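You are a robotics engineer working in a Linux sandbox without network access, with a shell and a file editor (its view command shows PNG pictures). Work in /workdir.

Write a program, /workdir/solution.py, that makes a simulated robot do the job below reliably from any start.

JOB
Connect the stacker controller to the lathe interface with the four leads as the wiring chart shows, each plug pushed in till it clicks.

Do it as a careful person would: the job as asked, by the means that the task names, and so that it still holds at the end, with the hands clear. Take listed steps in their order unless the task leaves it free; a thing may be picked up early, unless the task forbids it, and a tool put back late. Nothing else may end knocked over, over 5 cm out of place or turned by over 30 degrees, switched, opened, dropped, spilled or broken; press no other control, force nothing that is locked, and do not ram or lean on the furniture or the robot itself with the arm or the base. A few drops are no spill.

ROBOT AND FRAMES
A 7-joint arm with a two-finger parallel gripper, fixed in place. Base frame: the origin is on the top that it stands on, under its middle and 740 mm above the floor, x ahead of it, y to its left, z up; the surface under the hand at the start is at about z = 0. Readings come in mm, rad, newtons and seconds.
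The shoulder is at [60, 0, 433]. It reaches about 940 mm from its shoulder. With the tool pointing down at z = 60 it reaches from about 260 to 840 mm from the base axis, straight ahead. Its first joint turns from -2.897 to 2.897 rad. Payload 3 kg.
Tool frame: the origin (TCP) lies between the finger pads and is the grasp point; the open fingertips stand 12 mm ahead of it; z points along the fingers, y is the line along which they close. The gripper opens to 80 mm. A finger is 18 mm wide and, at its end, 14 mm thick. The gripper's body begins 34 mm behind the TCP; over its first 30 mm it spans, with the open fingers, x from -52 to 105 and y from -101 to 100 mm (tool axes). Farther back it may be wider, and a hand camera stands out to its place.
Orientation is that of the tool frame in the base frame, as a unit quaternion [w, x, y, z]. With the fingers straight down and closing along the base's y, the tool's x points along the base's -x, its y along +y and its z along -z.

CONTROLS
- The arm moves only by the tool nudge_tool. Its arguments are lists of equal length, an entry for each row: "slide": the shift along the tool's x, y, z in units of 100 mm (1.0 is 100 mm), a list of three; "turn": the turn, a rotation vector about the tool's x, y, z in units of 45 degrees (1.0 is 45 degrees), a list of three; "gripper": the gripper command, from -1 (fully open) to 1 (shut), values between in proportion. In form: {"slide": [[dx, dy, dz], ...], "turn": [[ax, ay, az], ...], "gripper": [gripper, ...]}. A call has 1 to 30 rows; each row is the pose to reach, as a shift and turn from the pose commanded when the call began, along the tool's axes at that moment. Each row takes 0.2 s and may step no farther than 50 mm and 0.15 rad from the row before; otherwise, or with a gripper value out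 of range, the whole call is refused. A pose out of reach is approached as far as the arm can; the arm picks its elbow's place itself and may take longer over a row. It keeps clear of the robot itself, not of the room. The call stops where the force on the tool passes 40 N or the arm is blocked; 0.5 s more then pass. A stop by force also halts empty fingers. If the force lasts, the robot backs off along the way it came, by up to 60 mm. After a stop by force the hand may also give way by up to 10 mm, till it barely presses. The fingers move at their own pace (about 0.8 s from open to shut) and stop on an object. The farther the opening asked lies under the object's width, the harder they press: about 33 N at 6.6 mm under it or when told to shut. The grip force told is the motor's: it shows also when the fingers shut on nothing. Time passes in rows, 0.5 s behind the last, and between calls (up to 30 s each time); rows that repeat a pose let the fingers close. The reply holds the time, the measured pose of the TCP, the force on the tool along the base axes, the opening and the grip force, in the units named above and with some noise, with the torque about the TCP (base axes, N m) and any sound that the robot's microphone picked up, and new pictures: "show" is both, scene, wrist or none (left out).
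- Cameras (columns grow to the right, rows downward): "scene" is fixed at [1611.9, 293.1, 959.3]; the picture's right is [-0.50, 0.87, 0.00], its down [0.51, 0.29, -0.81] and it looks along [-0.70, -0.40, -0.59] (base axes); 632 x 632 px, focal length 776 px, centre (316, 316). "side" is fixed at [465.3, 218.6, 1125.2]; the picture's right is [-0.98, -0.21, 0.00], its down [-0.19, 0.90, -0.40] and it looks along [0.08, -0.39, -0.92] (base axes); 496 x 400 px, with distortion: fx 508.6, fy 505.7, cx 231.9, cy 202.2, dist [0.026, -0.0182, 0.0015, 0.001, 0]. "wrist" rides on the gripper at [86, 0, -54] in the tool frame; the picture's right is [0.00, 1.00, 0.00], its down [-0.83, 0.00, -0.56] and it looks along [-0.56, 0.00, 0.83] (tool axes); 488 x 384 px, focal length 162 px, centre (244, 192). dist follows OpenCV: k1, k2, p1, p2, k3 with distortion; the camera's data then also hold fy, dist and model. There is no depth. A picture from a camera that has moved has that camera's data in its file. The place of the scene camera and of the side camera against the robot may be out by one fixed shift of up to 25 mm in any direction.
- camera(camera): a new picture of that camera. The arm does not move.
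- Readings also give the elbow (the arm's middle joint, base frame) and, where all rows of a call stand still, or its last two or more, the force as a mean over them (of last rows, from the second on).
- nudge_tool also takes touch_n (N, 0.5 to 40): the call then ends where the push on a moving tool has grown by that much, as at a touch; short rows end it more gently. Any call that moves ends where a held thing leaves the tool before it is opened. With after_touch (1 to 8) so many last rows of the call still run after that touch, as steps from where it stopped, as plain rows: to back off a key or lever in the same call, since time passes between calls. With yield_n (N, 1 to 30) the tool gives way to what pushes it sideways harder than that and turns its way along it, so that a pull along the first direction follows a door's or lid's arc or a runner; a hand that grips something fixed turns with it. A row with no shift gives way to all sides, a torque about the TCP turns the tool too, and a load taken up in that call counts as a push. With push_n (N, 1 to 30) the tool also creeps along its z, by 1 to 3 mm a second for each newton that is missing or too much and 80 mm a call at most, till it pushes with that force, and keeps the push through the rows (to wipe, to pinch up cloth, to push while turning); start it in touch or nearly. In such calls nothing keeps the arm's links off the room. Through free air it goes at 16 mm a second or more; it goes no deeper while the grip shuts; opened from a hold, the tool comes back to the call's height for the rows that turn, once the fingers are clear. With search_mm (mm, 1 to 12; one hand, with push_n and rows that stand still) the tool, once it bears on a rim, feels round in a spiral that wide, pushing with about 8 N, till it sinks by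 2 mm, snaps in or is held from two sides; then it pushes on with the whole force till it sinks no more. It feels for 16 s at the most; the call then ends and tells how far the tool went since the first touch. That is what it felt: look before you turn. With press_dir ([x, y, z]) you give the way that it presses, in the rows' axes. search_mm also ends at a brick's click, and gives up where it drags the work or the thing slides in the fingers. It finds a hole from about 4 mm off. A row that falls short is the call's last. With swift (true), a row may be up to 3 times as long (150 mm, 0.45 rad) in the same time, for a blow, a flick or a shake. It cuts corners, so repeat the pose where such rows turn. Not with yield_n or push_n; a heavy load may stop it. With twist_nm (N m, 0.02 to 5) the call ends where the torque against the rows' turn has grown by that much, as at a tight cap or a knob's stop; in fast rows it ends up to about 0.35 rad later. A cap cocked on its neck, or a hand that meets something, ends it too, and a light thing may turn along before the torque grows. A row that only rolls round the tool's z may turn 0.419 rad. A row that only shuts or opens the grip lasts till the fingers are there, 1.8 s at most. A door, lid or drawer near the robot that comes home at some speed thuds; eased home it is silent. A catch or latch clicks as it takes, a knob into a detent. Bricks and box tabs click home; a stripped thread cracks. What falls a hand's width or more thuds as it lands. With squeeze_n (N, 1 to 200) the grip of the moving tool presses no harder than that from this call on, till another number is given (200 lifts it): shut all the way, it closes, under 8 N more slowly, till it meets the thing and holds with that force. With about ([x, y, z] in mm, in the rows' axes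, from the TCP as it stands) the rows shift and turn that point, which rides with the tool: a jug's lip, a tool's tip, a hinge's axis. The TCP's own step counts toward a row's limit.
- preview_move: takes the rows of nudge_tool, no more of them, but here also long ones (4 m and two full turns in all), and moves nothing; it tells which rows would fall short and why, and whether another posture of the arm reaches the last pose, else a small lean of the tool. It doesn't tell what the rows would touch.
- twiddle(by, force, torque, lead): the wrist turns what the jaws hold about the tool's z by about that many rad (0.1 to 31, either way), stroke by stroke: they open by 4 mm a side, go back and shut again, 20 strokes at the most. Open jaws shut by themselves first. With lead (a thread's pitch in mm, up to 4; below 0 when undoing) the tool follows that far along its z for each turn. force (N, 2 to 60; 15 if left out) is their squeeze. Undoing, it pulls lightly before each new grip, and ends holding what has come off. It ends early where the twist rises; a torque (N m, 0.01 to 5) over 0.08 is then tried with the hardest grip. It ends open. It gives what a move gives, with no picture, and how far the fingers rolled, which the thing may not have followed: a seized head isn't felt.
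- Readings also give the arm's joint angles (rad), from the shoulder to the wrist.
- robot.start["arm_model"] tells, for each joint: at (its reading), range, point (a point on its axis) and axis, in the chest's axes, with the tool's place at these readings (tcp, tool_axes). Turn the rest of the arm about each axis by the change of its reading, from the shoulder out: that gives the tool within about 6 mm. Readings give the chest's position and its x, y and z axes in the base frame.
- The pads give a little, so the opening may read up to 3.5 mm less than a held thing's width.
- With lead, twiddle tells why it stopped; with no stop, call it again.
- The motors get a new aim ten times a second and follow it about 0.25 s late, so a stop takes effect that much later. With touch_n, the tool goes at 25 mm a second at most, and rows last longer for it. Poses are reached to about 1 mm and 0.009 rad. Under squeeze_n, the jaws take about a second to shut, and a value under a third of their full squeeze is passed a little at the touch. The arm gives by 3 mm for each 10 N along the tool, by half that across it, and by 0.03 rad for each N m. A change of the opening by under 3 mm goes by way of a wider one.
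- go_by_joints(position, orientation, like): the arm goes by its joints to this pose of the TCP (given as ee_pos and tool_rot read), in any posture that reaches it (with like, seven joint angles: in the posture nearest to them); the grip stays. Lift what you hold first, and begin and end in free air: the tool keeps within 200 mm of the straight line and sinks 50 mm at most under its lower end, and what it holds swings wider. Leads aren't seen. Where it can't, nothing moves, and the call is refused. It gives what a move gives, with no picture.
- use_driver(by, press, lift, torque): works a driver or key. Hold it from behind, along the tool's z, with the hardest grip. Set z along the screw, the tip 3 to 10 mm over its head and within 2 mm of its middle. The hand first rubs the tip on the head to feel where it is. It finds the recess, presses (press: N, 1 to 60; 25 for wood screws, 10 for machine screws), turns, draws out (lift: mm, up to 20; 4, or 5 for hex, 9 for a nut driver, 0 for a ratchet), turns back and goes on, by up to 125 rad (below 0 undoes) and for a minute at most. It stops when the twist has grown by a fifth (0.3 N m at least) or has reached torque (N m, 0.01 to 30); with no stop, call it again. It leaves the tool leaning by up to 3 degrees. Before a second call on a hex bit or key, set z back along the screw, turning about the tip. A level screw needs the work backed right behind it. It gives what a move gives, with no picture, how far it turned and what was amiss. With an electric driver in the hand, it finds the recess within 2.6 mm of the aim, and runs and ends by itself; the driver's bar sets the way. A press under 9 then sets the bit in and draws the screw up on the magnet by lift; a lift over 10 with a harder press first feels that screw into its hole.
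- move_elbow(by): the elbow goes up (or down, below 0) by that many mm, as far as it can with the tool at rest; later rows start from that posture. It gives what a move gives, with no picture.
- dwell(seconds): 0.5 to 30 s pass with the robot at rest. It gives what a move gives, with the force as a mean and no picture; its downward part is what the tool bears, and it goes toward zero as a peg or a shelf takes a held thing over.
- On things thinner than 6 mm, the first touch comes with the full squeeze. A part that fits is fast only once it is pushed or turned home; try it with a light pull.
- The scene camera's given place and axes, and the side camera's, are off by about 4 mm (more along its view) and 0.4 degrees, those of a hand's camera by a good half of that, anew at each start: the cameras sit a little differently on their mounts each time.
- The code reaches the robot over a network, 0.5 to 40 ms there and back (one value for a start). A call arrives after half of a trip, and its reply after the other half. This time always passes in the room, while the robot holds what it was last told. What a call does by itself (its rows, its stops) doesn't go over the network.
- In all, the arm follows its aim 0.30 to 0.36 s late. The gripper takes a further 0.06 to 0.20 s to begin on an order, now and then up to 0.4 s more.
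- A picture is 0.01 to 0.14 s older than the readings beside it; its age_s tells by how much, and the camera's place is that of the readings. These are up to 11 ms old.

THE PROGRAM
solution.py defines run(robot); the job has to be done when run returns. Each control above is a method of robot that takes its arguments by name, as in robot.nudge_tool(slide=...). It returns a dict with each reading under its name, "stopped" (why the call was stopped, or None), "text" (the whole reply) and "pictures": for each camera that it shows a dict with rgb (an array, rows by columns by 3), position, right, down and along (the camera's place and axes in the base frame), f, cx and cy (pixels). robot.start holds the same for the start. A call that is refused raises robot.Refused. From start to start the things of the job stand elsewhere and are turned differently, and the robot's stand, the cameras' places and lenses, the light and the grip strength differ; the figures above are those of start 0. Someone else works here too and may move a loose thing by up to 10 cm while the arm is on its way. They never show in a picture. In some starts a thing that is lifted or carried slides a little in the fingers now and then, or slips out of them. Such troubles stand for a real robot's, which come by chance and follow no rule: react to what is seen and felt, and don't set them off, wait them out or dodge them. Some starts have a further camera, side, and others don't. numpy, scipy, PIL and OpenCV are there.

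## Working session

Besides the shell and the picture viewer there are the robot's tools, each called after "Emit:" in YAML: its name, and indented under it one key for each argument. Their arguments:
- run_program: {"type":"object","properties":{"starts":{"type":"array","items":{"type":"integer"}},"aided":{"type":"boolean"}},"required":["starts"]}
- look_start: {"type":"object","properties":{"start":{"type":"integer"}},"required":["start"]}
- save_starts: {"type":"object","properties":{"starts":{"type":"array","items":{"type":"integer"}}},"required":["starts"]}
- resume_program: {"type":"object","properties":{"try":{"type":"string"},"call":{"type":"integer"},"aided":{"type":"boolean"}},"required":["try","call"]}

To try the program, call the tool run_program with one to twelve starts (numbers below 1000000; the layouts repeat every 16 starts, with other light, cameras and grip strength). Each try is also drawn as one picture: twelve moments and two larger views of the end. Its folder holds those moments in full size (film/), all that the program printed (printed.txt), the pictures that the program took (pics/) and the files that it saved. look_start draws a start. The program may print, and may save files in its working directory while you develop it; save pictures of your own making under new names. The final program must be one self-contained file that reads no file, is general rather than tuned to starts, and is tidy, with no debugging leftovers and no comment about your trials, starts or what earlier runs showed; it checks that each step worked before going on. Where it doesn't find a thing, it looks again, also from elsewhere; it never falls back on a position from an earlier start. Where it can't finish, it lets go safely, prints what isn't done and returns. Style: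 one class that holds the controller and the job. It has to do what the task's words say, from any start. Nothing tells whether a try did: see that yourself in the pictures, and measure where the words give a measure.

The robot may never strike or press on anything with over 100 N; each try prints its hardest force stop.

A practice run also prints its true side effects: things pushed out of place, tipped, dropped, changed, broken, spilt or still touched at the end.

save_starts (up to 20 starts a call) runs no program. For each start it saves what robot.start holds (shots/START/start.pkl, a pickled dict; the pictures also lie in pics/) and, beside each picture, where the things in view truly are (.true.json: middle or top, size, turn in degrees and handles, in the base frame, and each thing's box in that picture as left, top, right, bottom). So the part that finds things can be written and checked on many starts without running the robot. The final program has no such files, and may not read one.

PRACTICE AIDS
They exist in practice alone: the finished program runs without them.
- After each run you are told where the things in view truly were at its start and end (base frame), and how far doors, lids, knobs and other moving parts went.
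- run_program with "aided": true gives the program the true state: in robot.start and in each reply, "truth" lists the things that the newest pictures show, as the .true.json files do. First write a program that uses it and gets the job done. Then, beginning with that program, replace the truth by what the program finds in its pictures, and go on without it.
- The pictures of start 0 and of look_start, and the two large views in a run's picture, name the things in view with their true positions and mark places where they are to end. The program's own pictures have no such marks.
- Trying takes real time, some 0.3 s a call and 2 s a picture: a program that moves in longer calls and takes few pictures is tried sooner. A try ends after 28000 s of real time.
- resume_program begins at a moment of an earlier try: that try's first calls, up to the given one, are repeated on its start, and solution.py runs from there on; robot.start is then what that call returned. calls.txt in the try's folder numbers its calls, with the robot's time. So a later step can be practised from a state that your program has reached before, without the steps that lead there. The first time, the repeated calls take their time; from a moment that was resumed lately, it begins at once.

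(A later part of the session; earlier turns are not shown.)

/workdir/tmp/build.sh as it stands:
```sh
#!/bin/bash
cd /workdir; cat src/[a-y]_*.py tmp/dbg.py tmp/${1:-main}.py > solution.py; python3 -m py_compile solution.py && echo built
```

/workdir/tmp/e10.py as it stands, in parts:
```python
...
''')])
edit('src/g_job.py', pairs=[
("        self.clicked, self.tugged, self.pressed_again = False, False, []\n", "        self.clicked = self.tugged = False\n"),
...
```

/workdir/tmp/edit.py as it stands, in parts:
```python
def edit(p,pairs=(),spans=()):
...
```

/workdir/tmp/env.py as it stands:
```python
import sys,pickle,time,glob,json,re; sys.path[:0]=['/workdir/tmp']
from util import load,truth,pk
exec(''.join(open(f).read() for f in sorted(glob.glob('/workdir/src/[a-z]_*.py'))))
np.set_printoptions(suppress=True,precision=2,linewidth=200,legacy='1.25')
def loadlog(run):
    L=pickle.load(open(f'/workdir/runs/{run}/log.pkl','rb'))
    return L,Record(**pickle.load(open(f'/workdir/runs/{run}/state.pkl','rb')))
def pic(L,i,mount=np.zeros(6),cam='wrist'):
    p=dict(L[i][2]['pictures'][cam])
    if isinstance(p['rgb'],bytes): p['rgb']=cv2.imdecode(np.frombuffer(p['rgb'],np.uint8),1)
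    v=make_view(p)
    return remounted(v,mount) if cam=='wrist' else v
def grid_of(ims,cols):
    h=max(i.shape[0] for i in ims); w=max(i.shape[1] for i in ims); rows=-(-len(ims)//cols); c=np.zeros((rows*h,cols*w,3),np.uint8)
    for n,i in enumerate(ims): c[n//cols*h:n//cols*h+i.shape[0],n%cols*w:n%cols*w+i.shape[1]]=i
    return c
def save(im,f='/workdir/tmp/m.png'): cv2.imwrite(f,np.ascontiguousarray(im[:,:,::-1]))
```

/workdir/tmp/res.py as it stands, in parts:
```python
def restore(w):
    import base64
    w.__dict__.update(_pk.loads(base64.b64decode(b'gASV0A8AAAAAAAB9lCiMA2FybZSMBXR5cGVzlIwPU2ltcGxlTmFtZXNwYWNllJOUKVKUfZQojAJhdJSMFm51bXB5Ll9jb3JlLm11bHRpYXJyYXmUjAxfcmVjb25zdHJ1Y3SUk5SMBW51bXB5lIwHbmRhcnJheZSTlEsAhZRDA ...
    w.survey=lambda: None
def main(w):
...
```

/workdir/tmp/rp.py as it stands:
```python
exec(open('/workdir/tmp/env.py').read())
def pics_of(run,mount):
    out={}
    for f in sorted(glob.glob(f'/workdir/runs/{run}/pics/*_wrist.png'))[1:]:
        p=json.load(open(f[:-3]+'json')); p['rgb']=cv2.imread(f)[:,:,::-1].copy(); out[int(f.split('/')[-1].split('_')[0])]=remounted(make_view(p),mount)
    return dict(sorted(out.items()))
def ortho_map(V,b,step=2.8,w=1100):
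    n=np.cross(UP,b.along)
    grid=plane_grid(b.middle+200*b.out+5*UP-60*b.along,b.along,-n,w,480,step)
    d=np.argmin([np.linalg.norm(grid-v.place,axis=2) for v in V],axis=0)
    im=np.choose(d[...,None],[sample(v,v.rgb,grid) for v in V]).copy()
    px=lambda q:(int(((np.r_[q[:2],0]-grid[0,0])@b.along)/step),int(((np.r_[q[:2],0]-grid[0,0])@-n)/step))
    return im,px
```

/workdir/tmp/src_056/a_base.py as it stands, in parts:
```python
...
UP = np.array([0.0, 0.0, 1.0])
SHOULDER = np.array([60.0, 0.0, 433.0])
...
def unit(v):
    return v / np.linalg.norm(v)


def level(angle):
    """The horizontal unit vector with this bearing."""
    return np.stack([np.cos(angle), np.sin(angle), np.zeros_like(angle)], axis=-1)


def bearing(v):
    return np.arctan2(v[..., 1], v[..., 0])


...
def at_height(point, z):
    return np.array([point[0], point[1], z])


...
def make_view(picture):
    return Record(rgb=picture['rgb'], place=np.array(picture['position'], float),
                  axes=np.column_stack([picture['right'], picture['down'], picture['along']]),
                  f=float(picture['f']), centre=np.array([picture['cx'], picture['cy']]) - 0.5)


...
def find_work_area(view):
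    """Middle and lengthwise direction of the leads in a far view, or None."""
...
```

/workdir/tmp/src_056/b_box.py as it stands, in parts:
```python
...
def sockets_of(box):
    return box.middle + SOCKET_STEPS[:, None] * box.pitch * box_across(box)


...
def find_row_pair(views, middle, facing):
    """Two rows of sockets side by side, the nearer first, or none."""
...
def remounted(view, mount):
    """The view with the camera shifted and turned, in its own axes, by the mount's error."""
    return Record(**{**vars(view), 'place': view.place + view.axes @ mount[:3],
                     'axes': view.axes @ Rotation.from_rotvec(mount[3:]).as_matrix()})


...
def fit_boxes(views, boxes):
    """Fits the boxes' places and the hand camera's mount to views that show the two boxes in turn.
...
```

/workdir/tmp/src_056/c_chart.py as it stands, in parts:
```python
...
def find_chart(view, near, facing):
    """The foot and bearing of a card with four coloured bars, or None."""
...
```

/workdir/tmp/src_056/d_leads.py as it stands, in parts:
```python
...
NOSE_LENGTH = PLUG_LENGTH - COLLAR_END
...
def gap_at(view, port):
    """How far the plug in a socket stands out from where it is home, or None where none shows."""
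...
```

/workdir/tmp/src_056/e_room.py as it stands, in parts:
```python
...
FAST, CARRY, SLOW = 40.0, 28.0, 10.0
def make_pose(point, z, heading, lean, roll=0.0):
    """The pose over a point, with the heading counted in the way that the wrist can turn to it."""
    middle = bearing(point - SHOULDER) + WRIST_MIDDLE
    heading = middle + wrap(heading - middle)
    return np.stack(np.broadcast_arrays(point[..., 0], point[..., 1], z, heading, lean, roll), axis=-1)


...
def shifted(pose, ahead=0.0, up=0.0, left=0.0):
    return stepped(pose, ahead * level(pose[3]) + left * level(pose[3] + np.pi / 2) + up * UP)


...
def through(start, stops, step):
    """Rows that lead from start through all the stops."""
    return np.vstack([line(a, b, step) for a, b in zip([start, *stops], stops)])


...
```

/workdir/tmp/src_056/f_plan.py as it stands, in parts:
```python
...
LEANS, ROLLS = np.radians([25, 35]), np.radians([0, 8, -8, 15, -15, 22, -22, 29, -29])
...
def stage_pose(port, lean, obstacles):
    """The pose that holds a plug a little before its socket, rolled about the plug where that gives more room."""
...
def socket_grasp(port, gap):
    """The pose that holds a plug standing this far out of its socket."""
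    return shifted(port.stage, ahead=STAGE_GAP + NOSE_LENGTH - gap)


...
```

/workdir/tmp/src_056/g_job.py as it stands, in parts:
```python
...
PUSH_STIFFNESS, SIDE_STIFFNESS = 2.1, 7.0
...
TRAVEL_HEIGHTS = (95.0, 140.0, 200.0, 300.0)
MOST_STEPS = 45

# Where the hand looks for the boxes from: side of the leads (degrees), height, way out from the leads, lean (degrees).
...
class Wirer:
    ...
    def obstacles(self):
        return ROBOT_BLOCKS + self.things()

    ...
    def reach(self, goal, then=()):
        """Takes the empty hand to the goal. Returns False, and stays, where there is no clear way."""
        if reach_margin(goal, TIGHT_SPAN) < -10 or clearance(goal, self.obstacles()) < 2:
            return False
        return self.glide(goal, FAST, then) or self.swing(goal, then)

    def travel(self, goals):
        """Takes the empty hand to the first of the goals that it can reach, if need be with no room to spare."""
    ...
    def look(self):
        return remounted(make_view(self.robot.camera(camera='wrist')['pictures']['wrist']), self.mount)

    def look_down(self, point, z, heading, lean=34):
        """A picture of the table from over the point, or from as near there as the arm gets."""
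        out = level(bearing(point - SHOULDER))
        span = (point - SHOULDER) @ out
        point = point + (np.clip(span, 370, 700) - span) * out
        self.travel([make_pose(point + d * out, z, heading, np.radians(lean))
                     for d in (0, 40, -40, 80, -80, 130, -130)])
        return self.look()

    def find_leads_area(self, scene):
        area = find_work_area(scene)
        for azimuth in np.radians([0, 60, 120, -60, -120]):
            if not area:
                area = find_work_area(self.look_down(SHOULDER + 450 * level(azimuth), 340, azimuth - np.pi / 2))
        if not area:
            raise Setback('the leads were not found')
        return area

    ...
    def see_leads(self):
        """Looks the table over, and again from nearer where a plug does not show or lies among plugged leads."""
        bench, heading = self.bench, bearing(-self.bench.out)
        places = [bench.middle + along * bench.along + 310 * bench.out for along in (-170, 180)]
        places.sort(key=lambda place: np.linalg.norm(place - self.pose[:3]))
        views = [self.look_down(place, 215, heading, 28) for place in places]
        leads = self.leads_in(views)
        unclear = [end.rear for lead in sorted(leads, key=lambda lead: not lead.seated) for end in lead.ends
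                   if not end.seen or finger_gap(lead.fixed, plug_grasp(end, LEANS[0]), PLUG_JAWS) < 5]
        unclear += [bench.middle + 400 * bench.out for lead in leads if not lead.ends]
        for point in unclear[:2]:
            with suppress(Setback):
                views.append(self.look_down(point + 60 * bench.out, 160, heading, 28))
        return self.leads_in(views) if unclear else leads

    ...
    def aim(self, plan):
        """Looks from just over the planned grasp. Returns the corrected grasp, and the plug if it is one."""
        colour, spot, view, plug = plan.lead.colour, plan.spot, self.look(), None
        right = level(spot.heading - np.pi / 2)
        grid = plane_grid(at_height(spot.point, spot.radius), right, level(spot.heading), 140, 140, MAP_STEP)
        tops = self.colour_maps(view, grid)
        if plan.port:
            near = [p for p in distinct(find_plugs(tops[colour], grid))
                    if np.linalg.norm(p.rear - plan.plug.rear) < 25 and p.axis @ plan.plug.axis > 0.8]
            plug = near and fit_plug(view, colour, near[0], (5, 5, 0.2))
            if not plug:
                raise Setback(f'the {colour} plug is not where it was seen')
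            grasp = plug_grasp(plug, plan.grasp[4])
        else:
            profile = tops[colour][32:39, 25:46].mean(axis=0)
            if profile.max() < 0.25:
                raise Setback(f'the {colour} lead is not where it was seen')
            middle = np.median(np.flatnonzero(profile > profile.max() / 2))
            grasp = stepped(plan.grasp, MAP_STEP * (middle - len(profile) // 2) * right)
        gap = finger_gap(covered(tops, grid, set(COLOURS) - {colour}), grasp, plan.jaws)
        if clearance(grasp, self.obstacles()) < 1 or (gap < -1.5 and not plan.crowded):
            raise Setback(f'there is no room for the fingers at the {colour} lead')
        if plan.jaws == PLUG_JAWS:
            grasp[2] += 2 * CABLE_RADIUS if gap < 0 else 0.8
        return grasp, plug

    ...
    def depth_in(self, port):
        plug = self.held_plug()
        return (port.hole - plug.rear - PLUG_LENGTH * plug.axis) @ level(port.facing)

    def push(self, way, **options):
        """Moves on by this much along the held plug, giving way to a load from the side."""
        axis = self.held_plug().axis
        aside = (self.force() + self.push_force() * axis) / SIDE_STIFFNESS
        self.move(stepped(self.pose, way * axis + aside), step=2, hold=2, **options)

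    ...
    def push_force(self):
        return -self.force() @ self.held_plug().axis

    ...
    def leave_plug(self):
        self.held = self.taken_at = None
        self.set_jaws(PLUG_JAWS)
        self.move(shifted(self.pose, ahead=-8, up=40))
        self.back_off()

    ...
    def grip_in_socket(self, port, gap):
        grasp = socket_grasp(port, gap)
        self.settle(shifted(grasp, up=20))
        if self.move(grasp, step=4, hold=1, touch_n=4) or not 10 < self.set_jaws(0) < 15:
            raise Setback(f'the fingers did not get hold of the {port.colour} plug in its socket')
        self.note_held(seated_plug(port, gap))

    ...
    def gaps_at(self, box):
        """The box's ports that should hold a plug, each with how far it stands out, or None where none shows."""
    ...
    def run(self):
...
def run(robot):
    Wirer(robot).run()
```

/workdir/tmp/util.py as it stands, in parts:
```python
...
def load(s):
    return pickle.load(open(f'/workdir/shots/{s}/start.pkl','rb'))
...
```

View /workdir/tmp/m.png

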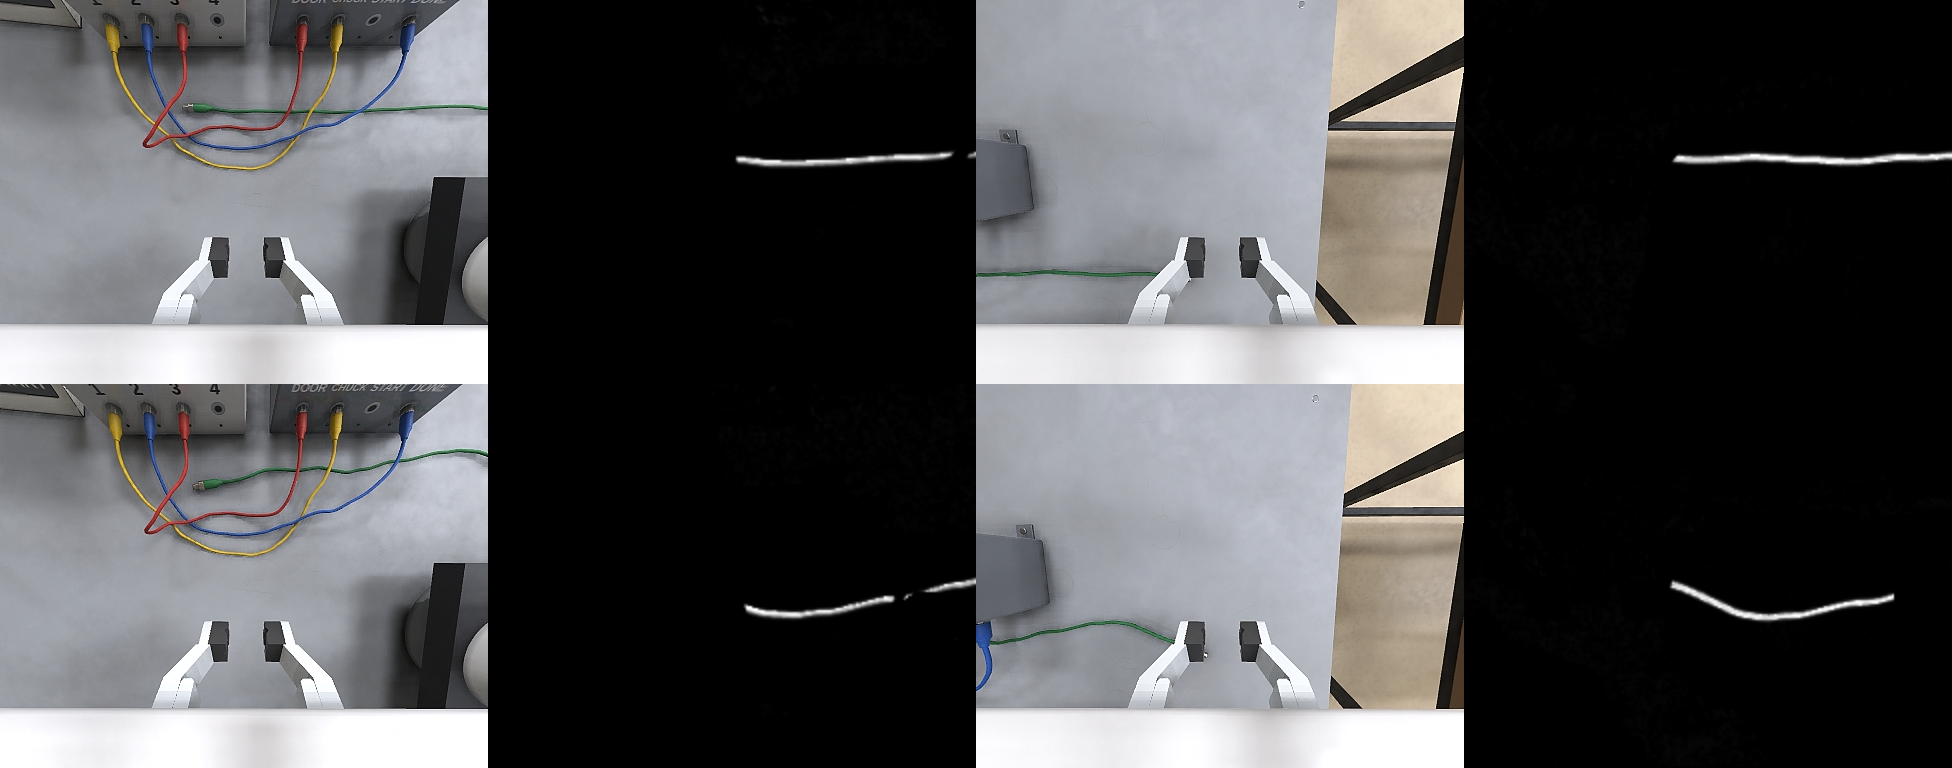

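```bash
cd /workdir; ls tmp/*.py | tr '\n' ' '; grep -l "state.pkl" tmp/*.py | tr '\n' ' '; cat tmp/edit.py; for f in $(grep -l "def main" tmp/*.py); do echo "== $f"; head -c 900 $f; done | head -120
```

```text
tmp/body.py tmp/body_end.py tmp/body_shed.py tmp/col.py tmp/collect.py tmp/conf.py tmp/dbg.py tmp/e1.py tmp/e10.py tmp/e2.py tmp/e3.py tmp/e4.py tmp/e5.py tmp/e6.py tmp/e7.py tmp/e8.py tmp/e9.py tmp/edit.py tmp/ent.py tmp/ent2.py tmp/env.py tmp/final.py tmp/final_046.py tmp/final_057.py tmp/gaps.py tmp/landed.py tmp/lib.py tmp/main.py tmp/main_plate.py tmp/main_survey.py tmp/main_t.py tmp/main_x.py tmp/maps.py tmp/mkres.py tmp/mont.py tmp/odd.py tmp/ph.py tmp/pics.py tmp/q3.py tmp/refit.py tmp/refit2.py tmp/res.py tmp/rp.py tmp/sh1.py tmp/sh2.py tmp/short.py tmp/surv_eval.py tmp/survey.py tmp/t1.py tmp/t130.py tmp/t2.py tmp/t3.py tmp/t_aim.py tmp/t_aim2.py tmp/t_area.py tmp/t_box.py tmp/t_c130.py tmp/t_c130b.py tmp/t_chart.py tmp/t_ext.py tmp/t_f2.py tmp/t_f3.py tmp/t_f4.py tmp/t_f5.py tmp/t_feas.py tmp/t_hand.py tmp/t_ik.py tmp/t_layouts.py tmp/t_leads.py tmp/t_mount.py tmp/t_mount2.py tmp/t_plan.py tmp/t_scene.py tmp/t_scene2.py tmp/t_shape.py tmp/t_side.py tmp/t_stand.py tmp/t_stand2.py tmp/t_tow.py tmp/t_trace.py tmp/tow2.py tmp/util.py tmp/why.py tmp/why_p.py tmp/dbg.py tmp/env.py tmp/sh1.py tmp/sh2.py tmp/surv_eval.py tmp/t_f5.py tmp/t_mount.py tmp/t_scene.py tmp/tow2.py def edit(p,pairs=(),spans=()):
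    p='/workdir/'+p; s=open(p).read()
    for a,b in pairs:
        assert a in s,(p,a)
        s=s.replace(a,b)
    for a,b,new in spans:
        i=s.index(a); j=s.index(b,i) if b else len(s)
        s=s[:i]+new+s[j:]
    open(p,'w').write(s)
== tmp/body.py
def main(w):
    restore(w)
    globals()['MOST_STEPS'] = 12
    of=Wirer.carry; shots=[]
    def carry(s, rows):
        if rows[:,2].max()<500 or shots: return of(s,rows)
        for part in np.array_split(rows, 10):
            of(s, part); p=s.robot.camera(camera='scene')['pictures']['scene']; v=make_view(p)
            c=project(v, s.bench.middle+250*s.bench.out+200*UP).astype(int)
            im=cv2.getRectSubPix(p['rgb'],(300,340),tuple(map(float,c))); shots.append(im)
        cv2.imwrite('steps.png',np.vstack([np.hstack(shots[:5]),np.hstack(shots[5:10])])[:,:,::-1])
    Wirer.carry=carry
    print(w.work(), sum(p.seated for p in w.ports))
== tmp/body_end.py
def main(w):
    restore(w)
    w.back_off(); w.look()
    globals()['MOST_STEPS'] = 5
    w.run(); w.look()
== tmp/body_shed.py
def main(w):
    restore(w)
    w.look()
    for lean,back in ((12,0),(0,0),(-12,0),(-12,30),(-12,60)):
        g=shifted(w.pose,ahead=-30 if back else 0,up=4); g[4]=np.radians(lean)
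        w.move(g,20,hold=1); w.look()
== tmp/main.py
_wk = Wirer.work
def _wk2(s):
    try: return _wk(s)
    except Exception:
        LOG(_tb.format_exc()); raise
Wirer.work = _wk2
def main(w):
    globals()['MOST_STEPS'] = 32
    w.run(); print('steps', sum(e.kind == 'look' for e in _EV))
== tmp/main_plate.py
_wk = Wirer.work
def _wk2(s):
    try: return _wk(s)
    except Exception:
        LOG(_tb.format_exc()); raise
Wirer.work = _wk2
def main(w):
    globals()['MOST_STEPS'] = 32
    w.run(); print('steps', sum(e.kind == 'look' for e in _EV))
_sv = Wirer.survey
def _sv2(s):
    _sv(s); b = s.bench
    corner = b.middle - 290 * b.along + 70 * b.out
    ROBOT_BLOCKS.append(block(corner, [-b.along, b.out, UP], [250, 250, 100]))
Wirer.survey = _sv2
_pi = Wirer.plug_in
def _pi2(s, port):
    print(port.colour, port.side, 'roll %.0f' % np.degrees(port.stage[5]), end='; ')
    return _pi(s, port)
Wirer.plug_in = _pi2
== tmp/main_survey.py
def main(w):
    w.survey()
    w.leads=w.see_leads()
    for l in w.leads:
        lay_chain(l,[]); del l.top,l.grid,l.others
    print([(p.colour[0],p.side[0],round((p.hole-w.bench.middle)@w.bench.along)) for p in w.ports]==[('y','s',210),('y','l',-110),('b','s',160),('b','l',-210),('r','s',110),('r','l',-60),('g','s',60),('g','l',-160)],[len(l.plugs) for l in w.leads])
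== tmp/main_t.py
_wk = Wirer.work
def _wk2(s):
    try: return _wk(s)
    except Exception:
        LOG(_tb.format_exc()); raise
Wirer.work = _wk2
def main(w):
    globals()['MOST_STEPS'] = 32
    w.run(); print('steps', sum(e.kind == 'look' for e in _EV))
_sv = Wirer.survey
def _sv2(s):
    _sv(s); b = s.bench
    corner = b.middle - 290 * b.along + 70 * b.out
    ROBOT_BLOCKS.append(block(corner, [-b.along, b.out, UP], [250, 250, 100]))
Wirer.survey = _sv2
_pi = Wirer.plug_in
def _pi2(s, port):
    print(port.colour, port.side, 'roll %.0f' % np.degrees(port.stage[5]), end='; ')
    return _pi(s, port)
Wirer.plug_in = _pi2
# practice only: the first push of two plugs is made too short, so that they stay in without a click
_ph = Wirer.push_home
_N = []
def _ph2(s, port):
    _N.append(1)
    if len(_N) in (2, 6):
        s.push(7.5 - s.depth_in(port)); s.push(1 - s.push_force() / PUSH_STIFFNESS); port.cl== tmp/main_x.py
def snap(w):
    w.robot.camera(camera='scene'); w.robot.camera(camera='wrist')
def main(w):
    w.survey(); b=w.bench
    uv=lambda p:np.array([(p[:3]-b.middle)@b.along,(p[:3]-b.middle)@b.out]).round()
    at=lambda u,v:b.middle+u*b.along+v*b.out
    leads={l.colour:l for l in w.see_leads()}
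    x=round(w.robot.start['ee_pos'][0])
    obs=w.obstacles()
    cands=[]
    for l in leads.values():
        if len(l.plugs)<2: continue
        r=[room_for(plug_grasp(p),obs) for p in l.plugs]; i=int(np.argmax(r))
        if r[i]>0 and r[1-i]<-10: cands.append((uv(l.plugs[1-i].rear)[1],l,l.plugs[i],l.plugs[1-i]))
    _,l,p,free=min(cands,key=lambda c:c[0]); LOG('choose',l.colour,uv(p.rear),uv(free.rear))
    near=uv(p.rear)[0]<0
    port=[q for q in l.ports if q.side==('lathe' if near else 'stacker')][0]
    w.pick_up(l.colour,p)
    g=w.pose.copy(); top=at(np.clip(uv(free.rear)[0],-150,150),120== tmp/res.py
def restore(w):
    import base64
    w.__dict__.update(_pk.loads(base64.b64decode(b'gASV0A8AAAAAAAB9lCiMA2FybZSMBXR5cGVzlIwPU2ltcGxlTmFtZXNwYWNllJOUKVKUfZQojAJhdJSMFm51bXB5Ll9jb3JlLm11bHRpYXJyYXmUjAxfcmVjb25zdHJ1Y3SUk5SMBW51bXB5lIwHbmRhcnJheZSTlEsAhZRDAWKUh5RSlChLAUsHhZRoC4wFZHR5cGWUk5SMAmY4lImIh5RSlChLA4wBPJROTk5K/////0r/////SwB0lGKJQzhdp5GWyttxPyBB8WPMXcu/OPjCZKpglD8QkgVM4FYEQA/W/znMl3c/wCFUqdkD6j8j2/l+aryUP5R0lGKMBmxpbWl0c5RoCmgNSwCFlGgPh5RSlChLAUsCSweGlGgXiENw2UKQgxLmBsDZQpCDEuYGQIWZtn9lpfu/hZm2f2Wl+z/ZQpCDEuYGwNlCkIMS5gZA5bM8D+7Ouj/PoKF/gksIQNlCkIMS5gbA2UKQgxLmBkCuu3mqQ27iv+cAwRw9/ghAA30iT5IuDcCvCP63kp0AQJR0lGKMBnBvaW50c5RoCmgNSwCFlGgPh5RSlChLAUsHSwOGlGgXiUOoZmZmZmbmTUD6fmq8dJOYvwAAAAAAEHtAZmZmZmbmTUD6fmq8dJOYvwAAAAAAEHtAiIBDqFIzHcCiemtgqwTTv2ZmZmZmLodA7KNTVz5TUkBeKcsQx7r6P2ZmZmZmuodAlZ9U+3SOeUBGKowtBHkhQGZmZmZmWoFAlZ9U+3SOeUBGKowtBHkhQGZmZmZmWoFAw7tcxHcOf0A97fDXZM0kQM3MzMzMBHxAlHS== tmp/survey.py
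def main(w):
    scene = make_view(w.robot.start['pictures']['scene'])
    area = w.find_leads_area(scene)
    side = np.cross(UP, area.along)
    facing = bearing(side * np.sign(side @ (scene.place - area.middle)))
```

```bash
cd /workdir; cat tmp/mkres.py; python3 - <<'E'
import sys; sys.path[:0]=['/workdir/tmp']
from edit import edit
edit('src/g_job.py',[
("""    def find_leads_area(self, scene):
""","""    def look_close(self, point):
        \"\"\"A near picture of a point on the table, from a side where the fingers do not hide it.\"\"\"
        out, headings = level(bearing(point - SHOULDER)), bearing(-self.bench.out) + np.radians([0, 50, -50, 100, -100])
        poses = [make_pose(point - 70 * level(heading) + d * out, 160, heading, np.radians(28))
                 for d in (0, 50, -50, 100, -100, 150, -150, 200) for heading in headings]
        self.travel([pose for pose in poses if (point - pose[:3]) @ level(pose[3]) > 25
                     and LOOK_SPAN[0] < np.linalg.norm((pose[:3] - SHOULDER)[:2]) < LOOK_SPAN[1]])
        return self.look()

    def find_leads_area(self, scene):
"""),
("np.clip(span, 370, 700)","np.clip(span, *LOOK_SPAN)"),
("MOST_STEPS = 45\n","LOOK_SPAN = (370.0, 700.0)\nMOST_STEPS = 45\n"),
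("views.append(self.look_down(point + 60 * bench.out, 160, heading, 28))","views.append(self.look_close(point))"),
("""                    if np.linalg.norm(p.rear - plan.plug.rear) < 25 and p.axis @ plan.plug.axis > 0.8]
""","""                    if np.linalg.norm(p.rear - plan.plug.rear) < (60 if p.score > 1 else 25)
                    and p.axis @ plan.plug.axis > 0.8]
"""),
])
E
awk 'length>120' src/*.py; grep -n "t [0-9]" runs/058_start152/log.txt | head -2; sed -n '240,262p' runs/057_start152/calls.txt | tr '\n' ';'; echo; grep -n "" runs/057_start152/calls.txt | sed -n '520,545p' | tr '\n' ';'
```

```text
# mkres.py run call body_file -> tmp/res.py : restores the Wirer's state as of that call
exec(open('/workdir/tmp/env.py').read())
import base64
run,call=sys.argv[1],int(sys.argv[2]); L,S=loadlog(run); EV=pickle.load(open(f'/workdir/runs/{run}/ev.pkl','rb'))
ends=[e.at if e.kind!='look' else e.pics[0] for e in EV][1:]+[len(L)]
for p in S.ports:
    p.seated=any(e.kind==p.side and e.colour==p.colour and not e.err and e.at<call for e in EV if e.kind!='look')
    if getattr(p,'grip',None) is None:
        T=tool_axes(np.array([0,0,0,0,LEANS[0],0])); p.grip=Record(rear=np.array([-18.5,0,-9.3])@T,axis=T[0].copy())
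    p.pressed_again=False; p.roll=getattr(p,'roll',0.)
d={k:getattr(S,k) for k in 'arm mount boxes chart bench ports'.split()}
open('/workdir/tmp/res.py','w').write("def restore(w):\n    import base64\n    w.__dict__.update(_pk.loads(base64.b64decode(%r)))\n    w.survey=lambda: None\n"%base64.b64encode(pickle.dumps(d))+open(sys.argv[3]).read())
print([(p.colour,p.side) for p in S.ports if p.seated])
3:   #1 nudge 20  t 15.6 [360.2, -214.3, 140.7] F [0.0, -0.3, -1.0] w 22.1 j [-0.1  0.3 -0.3  2.7 -1.9  0.6 -0.2]  
5:   #3 nudge 9  t 18.1 [569.1, -137.0, 139.6] F [-0.9, -1.3, 0.5] w 22.1 j [ 0.   0.6 -0.1  2.2 -1.2  0.8 -0.6]  
240 695.3 s nudge_tool;241 700.0 s go_by_joints;242 702.2 s nudge_tool;243 702.3 s camera;244 704.0 s nudge_tool;245 705.9 s nudge_tool;246 709.7 s go_by_joints;247 710.8 s nudge_tool;248 710.8 s camera;249 713.1 s nudge_tool;250 713.1 s camera;251 715.2 s nudge_tool;252 719.9 s go_by_joints;253 721.0 s nudge_tool;254 721.0 s camera;255 730.0 s nudge_tool;256 733.3 s go_by_joints;257 735.6 s nudge_tool;258 735.6 s camera;259 737.1 s nudge_tool;260 738.2 s nudge_tool;261 741.5 s nudge_tool;262 743.2 s nudge_tool;
520:520 1331.5 s nudge_tool;521:521 1335.2 s nudge_tool;522:522 1338.8 s nudge_tool;523:523 1338.9 s camera;524:524 1341.2 s nudge_tool;525:525 1341.2 s camera;526:526 1343.1 s nudge_tool;527:527 1348.2 s go_by_joints;528:528 1349.3 s nudge_tool;529:529 1349.3 s camera;530:530 1355.5 s nudge_tool;531:531 1360.3 s go_by_joints;532:532 1362.4 s nudge_tool;533:533 1362.4 s camera;534:534 1364.4 s nudge_tool;535:535 1365.9 s nudge_tool;536:536 1369.3 s go_by_joints;537:537 1370.4 s nudge_tool;538:538 1370.5 s camera;539:539 1372.8 s nudge_tool;540:540 1372.8 s camera;541:541 1374.8 s nudge_tool;542:542 1379.2 s go_by_joints;543:543 1380.3 s nudge_tool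;544:544 1380.3 s camera;545:545 1389.2 s nudge_tool;
```

```bash
cd /workdir; python3 - <<'E'
exec(open('/workdir/tmp/env.py').read())
import base64
L,S=loadlog('058_start152')
for p in S.ports: p.seated=p.clicked=p.colour!='green'; p.pressed=False
d={k:getattr(S,k) for k in 'arm mount boxes chart bench ports'.split()}
open('/workdir/tmp/res.py','w').write("def main(w):\n    import base64\n    w.__dict__.update(_pk.loads(base64.b64decode(%r)))\n    w.survey=lambda: None\n    globals()['MOST_STEPS'] = 14\n    w.run()\n"%base64.b64encode(pickle.dumps(d)))
E
tmp/build.sh res
```

```text
built
```

Emit:
resume_program:
  try: "057_start152"
  call: 525

```text
start 152: the program ran to its end; ended at 1634 s after 129 calls; force stops 0; side effects: none; picture: runs/059_start152/film.png
truly, at the start (base frame, mm): yellow lead middle [472.0, -287.0, 3.0]; yellow plug middle [756.0, -301.0, 7.0], turned -93.0 degrees; yellow plug middle [189.0, -290.0, 7.0], turned -89.0 degrees; blue lead middle [472.0, -58.0, 3.0]; blue plug middle [752.0, -113.0, 7.0], turned -100.0 degrees; blue plug middle [193.0, -4.0, 7.0], turned -100.0 degrees; red lead middle [327.0, -278.0, 5.0]; red plug middle [552.0, -131.0, 7.0], turned -42.0 degrees; red plug middle [52.0, -314.0, 7.0], turned -88.0 degrees; green lead middle [318.0, -225.0, 3.0]; green plug middle [602.0, -241.0, 7.0], turned -92.0 degrees; green plug middle [34.0, -211.0, 7.0], turned -92.0 degrees
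truly, at the end (base frame, mm): yellow lead middle [448.0, -207.0, 20.0]; yellow plug middle [610.0, -335.0, 50.0], turned -83.0 degrees; yellow plug middle [290.0, -334.0, 50.0], turned 81.0 degrees; blue lead middle [382.0, -218.0, 24.0]; blue plug middle [560.0, -335.0, 50.0], turned -142.0 degrees; blue plug middle [191.0, -334.0, 50.0], turned -174.0 degrees; red lead middle [443.0, -196.0, 38.0]; red plug middle [510.0, -335.0, 50.0], turned 180.0 degrees; red plug middle [340.0, -335.0, 50.0], turned 80.0 degrees; green lead middle [392.0, -211.0, 26.0]; green plug middle [460.0, -334.0, 49.0], turned -4.0 degrees; green plug middle [240.0, -335.0, 50.0], turned -13.0 degrees
All four leads are connected as the chart shows.
real 230 calls 129
```

```bash
cd /workdir; ls runs | tail -3; grep -E "^@|^!" runs/059_start152/log.txt; diff -r src tmp/src_056; python3 tmp/maps.py 059_start152
```

```text
057_start157
058_start152
059_start152
@ PLAN 1 green lathe cost 354 [ -61.5 -282.8   15.7  157.4   25.     0. ] top 110
@ PLAN 3 green shift cost 298 [ 453.8 -248.7   15.7  331.9   25.     0. ] top 81
@ PLAN 5 green stacker cost 97 [ 519.4 -126.    15.7  292.4   25.     0. ] top 119
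diff -r src/g_job.py tmp/src_056/g_job.py
9d8
< LOOK_SPAN = (370.0, 700.0)
203c202
<         point = point + (np.clip(span, *LOOK_SPAN) - span) * out
---
>         point = point + (np.clip(span, 370, 700) - span) * out
208,216d206
<     def look_close(self, point):
<         """A near picture of a point on the table, from a side where the fingers do not hide it."""
<         out, headings = level(bearing(point - SHOULDER)), bearing(-self.bench.out) + np.radians([0, 50, -50, 100, -100])
<         poses = [make_pose(point - 70 * level(heading) + d * out, 160, heading, np.radians(28))
<                  for d in (0, 50, -50, 100, -100, 150, -150, 200) for heading in headings]
<         self.travel([pose for pose in poses if (point - pose[:3]) @ level(pose[3]) > 25
<                      and LOOK_SPAN[0] < np.linalg.norm((pose[:3] - SHOULDER)[:2]) < LOOK_SPAN[1]])
<         return self.look()
< 
355c345
<                 views.append(self.look_close(point))
---
>                 views.append(self.look_down(point + 60 * bench.out, 160, heading, 28))
368,369c358
<                     if np.linalg.norm(p.rear - plan.plug.rear) < (60 if p.score > 1 else 25)
<                     and p.axis @ plan.plug.axis > 0.8]
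---
>                     if np.linalg.norm(p.rear - plan.plug.rear) < 25 and p.axis @ plan.plug.axis > 0.8]
```

View /workdir/tmp/m.png

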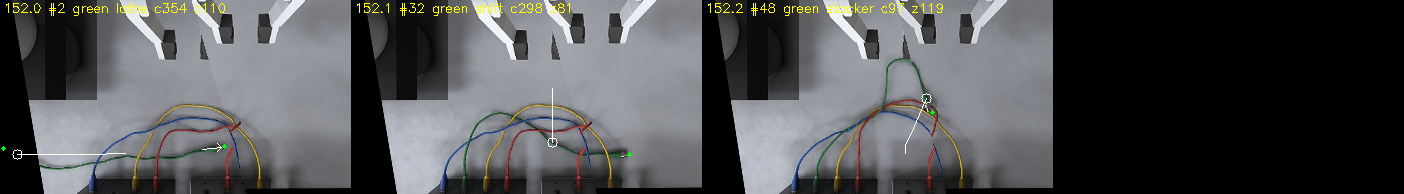

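```bash
cd /workdir; cat > tmp/t4.py <<'E'
exec(open('/workdir/tmp/rp.py').read())
run=sys.argv[1]
P=pics_of(run,np.zeros(6)); keys=list(P); V=[P[k] for k in keys]
f=f'/workdir/runs/{run}/pics/000_scene.png'; p=json.load(open(f[:-3]+'json')); p['rgb']=cv2.imread(f)[:,:,::-1].copy(); scene=make_view(p)
area=find_work_area(scene); side=np.cross(UP,area.along); way=bearing(side*np.sign(side@(scene.place-area.middle)))
rows=find_row_pair(V[:2],area.middle-150*level(way),way)
fit=fit_boxes([V[2],V[3],V[5],V[4]],rows)
print(fit.mount,[(b.middle,np.degrees(b.facing)) for b in fit.boxes])
ports=[Record(colour=c,hole=sockets_of(b)[k],facing=b.facing) for b,cs in zip(fit.boxes,(['red','yellow','green','blue'],['yellow','blue','red','green'])) for k,c in enumerate(cs)]
ims=[]
for k in keys[-6:]:
    v=remounted(P[k],fit.mount)
    g=[(p.colour,round(p.hole[0]),gap_at(v,p)) for p in ports if np.linalg.norm(v.place-p.hole)<260]
    print(k,v.place.round(),[(a,b,None if c is None else round(float(c),1)) for a,b,c in g])
for k in keys[-2:]:
    ims.append(cv2.resize(P[k].rgb[40:220,120:380],None,fx=3.5,fy=3.5,interpolation=cv2.INTER_CUBIC))
save(grid_of(ims,2))
E
python3 tmp/t4.py 057_start148; tail -42 runs/057_start148/calls.txt | tr '\n' ';'
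```

```text
[-1.61 -1.62 -3.31 -0.   -0.   -0.  ] [(array([ 215.62, -400.97,   49.96]), 89.98303370217475), (array([ 485.63, -400.96,   50.  ]), 89.93172947711366)]
362 [ 318. -224.  145.] [('red', 291, None), ('yellow', 241, None), ('green', 191, None), ('red', 461, None), ('green', 411, None)]
369 [ 193. -390.  146.] [('red', 291, 0.6), ('yellow', 241, 1.3), ('green', 191, None), ('blue', 141, 0.7), ('green', 411, None)]
384 [ 235. -378.  227.] [('red', 291, 1.0), ('yellow', 241, 1.7), ('green', 191, 7.8), ('blue', 141, 1.2), ('green', 411, 1.2)]
399 [ 491. -341.  226.] [('yellow', 561, 1.2), ('blue', 511, 1.0), ('red', 461, 1.1), ('green', 411, 1.4)]
402 [ 234. -375.  230.] [('red', 291, 1.0), ('yellow', 241, 1.3), ('green', 191, 2.9), ('blue', 141, 1.0), ('green', 411, 1.4)]
406 [ 492. -341.  228.] [('yellow', 561, 1.6), ('blue', 511, 1.2), ('red', 461, 1.4), ('green', 411, 0.9)]
323 886.1 s nudge_tool;324 889.4 s nudge_tool;325 890.8 s nudge_tool;326 905.2 s nudge_tool;327 905.2 s camera;328 906.7 s nudge_tool;329 907.7 s nudge_tool;330 909.6 s nudge_tool;331 912.1 s nudge_tool;332 913.4 s nudge_tool;333 916.0 s nudge_tool;334 918.9 s nudge_tool;335 920.4 s nudge_tool;336 923.0 s nudge_tool;337 925.3 s nudge_tool;338 927.0 s nudge_tool;339 929.5 s nudge_tool;340 931.8 s nudge_tool;341 931.8 s camera;342 934.4 s nudge_tool;343 936.9 s nudge_tool;344 938.1 s nudge_tool;345 939.2 s nudge_tool;346 940.2 s nudge_tool;347 942.1 s nudge_tool;348 943.6 s nudge_tool;349 946.5 s nudge_tool;350 947.9 s nudge_tool;351 950.4 s nudge_tool;352 951.9 s nudge_tool;353 953.5 s nudge_tool;354 956.0 s nudge_tool;355 958.7 s nudge_tool;356 958.7 s camera;357 961.0 s nudge_tool;358 963.7 s nudge_tool;359 963.7 s camera;360 966.3 s nudge_tool;361 968.8 s nudge_tool;362 968.8 s camera;363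 971.1 s nudge_tool;364 979.4 s nudge_tool;
```

View /workdir/tmp/m.png

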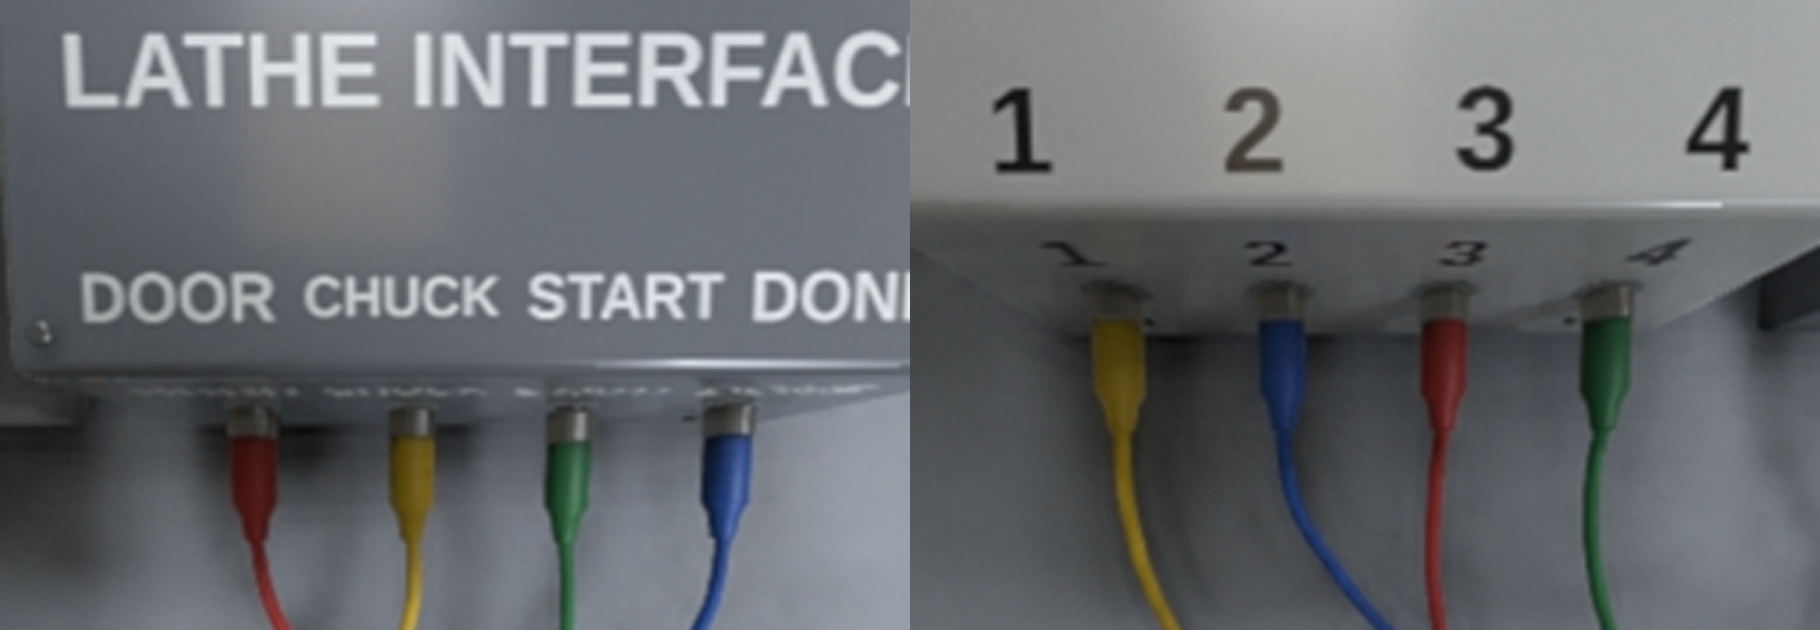

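```bash
cd /workdir; cat > tmp/mk148.py <<'E'
exec(open('/workdir/tmp/rp.py').read())
import base64
run='057_start148'
P=pics_of(run,np.zeros(6)); keys=list(P); V=[P[k] for k in keys]
f=f'/workdir/runs/{run}/pics/000_scene.png'; p=json.load(open(f[:-3]+'json')); p['rgb']=cv2.imread(f)[:,:,::-1].copy(); scene=make_view(p)
area=find_work_area(scene); side=np.cross(UP,area.along); way=bearing(side*np.sign(side@(scene.place-area.middle)))
rows=find_row_pair(V[:2],area.middle-150*level(way),way)
fit=fit_boxes([V[2],V[3],V[5],V[4]],rows)
L,S=loadlog('058_start152')
w=Wirer.__new__(Wirer); w.arm=S.arm; w.mount=fit.mount; w.boxes=fit.boxes
near,far=(at_height(b.middle,0) for b in w.boxes)
w.bench=Record(middle=(near+far)/2,along=unit(far-near),out=level(w.boxes[0].facing))
w.chart=find_chart(remounted(V[6],w.mount),w.bench.middle,bearing(w.bench.out))
w.ports=[Record(colour=c,side=s,hole=sockets_of(b)[k],facing=b.facing,seated=True,clicked=True,pressed=False) for b,s,cs in zip(fit.boxes,('lathe','stacker'),(['red','yellow','green','blue'],['yellow','blue','red','green'])) for k,c in enumerate(cs)]
for p in w.ports:
    p.seated=False; p.stage=stage_pose(p,LEANS[0],w.obstacles()); p.seated=True
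w.ports[2].clicked=False
d={k:getattr(w,k) for k in 'arm mount boxes chart bench ports'.split()}
open('/workdir/tmp/res.py','w').write("def restore(w):\n    import base64\n    w.__dict__.update(_pk.loads(base64.b64decode(%r)))\n    w.survey=lambda: None\n"%base64.b64encode(pickle.dumps(d))+open(sys.argv[1]).read())
print(w.ports[2].stage)
E
cat > tmp/body_pull.py <<'E'
def main(w):
    restore(w)
    for port in (w.ports[2], w.ports[0]):
        ports, gaps = w.gaps_at(w.boxes[0]); print(np.round(gaps, 1))
        gap = gaps[[p is port for p in ports].index(True)]
        grasp = socket_grasp(port, gap); above = shifted(grasp, ahead=-8, up=40)
        print(w.reach(above, then=through(above, [grasp, shifted(grasp, ahead=gap + NOSE_LENGTH)], SLOW)))
        w.grip_in_socket(port, gap)
        out = []
        for _ in range(4):
            w.push(-1.2); out.append((round(w.depth_in(port), 1), round(w.push_force(), 1), w.reply.get('heard')))
        for _ in range(8):
            w.push(2.2); out.append((round(w.depth_in(port), 1), round(w.push_force(), 1), w.reply.get('heard')))
            if w.push_force() > 20: break
        print(port.colour, out)
        w.push(1 - w.push_force() / PUSH_STIFFNESS)
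        w.leave_plug()
    print(np.round(w.gaps_at(w.boxes[0])[1], 1))
E
python3 tmp/mk148.py tmp/body_pull.py; tmp/build.sh res
```

```text
[ 190.64 -331.96   59.      4.71    0.44    0.  ]
built
```

Emit:
resume_program:
  try: "057_start148"
  call: 364

```text
start 148: the program ran to its end; ended at 1063 s after 51 calls; force stops 0; side effects: none; picture: runs/060_start148/film.png
truly, at the start (base frame, mm): yellow lead middle [434.0, -309.0, 4.0]; yellow plug middle [712.0, -327.0, 7.0], turned -83.0 degrees; yellow plug middle [155.0, -275.0, 7.0], turned -88.0 degrees; blue lead middle [405.0, -129.0, 3.0]; blue plug middle [689.0, -108.0, 7.0], turned -85.0 degrees; blue plug middle [122.0, -150.0, 7.0], turned -85.0 degrees; red lead middle [408.0, -286.0, 3.0]; red plug middle [683.0, -246.0, 7.0], turned -92.0 degrees; red plug middle [135.0, -332.0, 7.0], turned -94.0 degrees; green lead middle [283.0, -181.0, 3.0]; green plug middle [562.0, -127.0, 7.0], turned -66.0 degrees; green plug middle [4.0, -236.0, 7.0], turned -78.0 degrees
truly, at the end (base frame, mm): yellow lead middle [404.0, -256.0, 22.0]; yellow plug middle [560.0, -384.0, 50.0], turned -26.0 degrees; yellow plug middle [240.0, -384.0, 49.0], turned 92.0 degrees; blue lead middle [327.0, -266.0, 28.0]; blue plug middle [510.0, -384.0, 50.0], turned -158.0 degrees; blue plug middle [140.0, -384.0, 50.0], turned 0.0 degrees; red lead middle [340.0, -255.0, 25.0]; red plug middle [460.0, -384.0, 50.0], turned -7.0 degrees; red plug middle [290.0, -385.0, 50.0], turned 152.0 degrees; green lead middle [298.0, -242.0, 28.0]; green plug middle [410.0, -384.0, 50.0], turned 0.0 degrees; green plug middle [190.0, -384.0, 49.0], turned -1.0 degrees
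[0.8 1.3 2.9 0.9]
True
green [(9.0, -3.0, None), (9.0, -6.2, None), (8.7, -10.3, None), (8.0, -10.9, None), (7.8, -4.7, None), (7.9, -0.7, None), (7.8, 3.2, None), (7.8, 7.5, None), (9.4, 9.6, None), (10.0, 11.7, None), (10.0, 15.3, None), (10.1, 21.8, None)]
[1.  1.2 1.4 0.8]
True
red [(11.1, -2.8, None), (11.0, -4.8, None), (11.0, -6.7, None), (10.3, -9.0, None), (10.3, -3.9, None), (10.4, 0.9, None), (10.4, 5.0, None), (10.6, 8.9, None), (10.8, 13.6, None), (10.9, 18.3, None), (10.8, 22.8, None)]
[0.6 1.5 1.5 1. ]
real 48 calls 51
```

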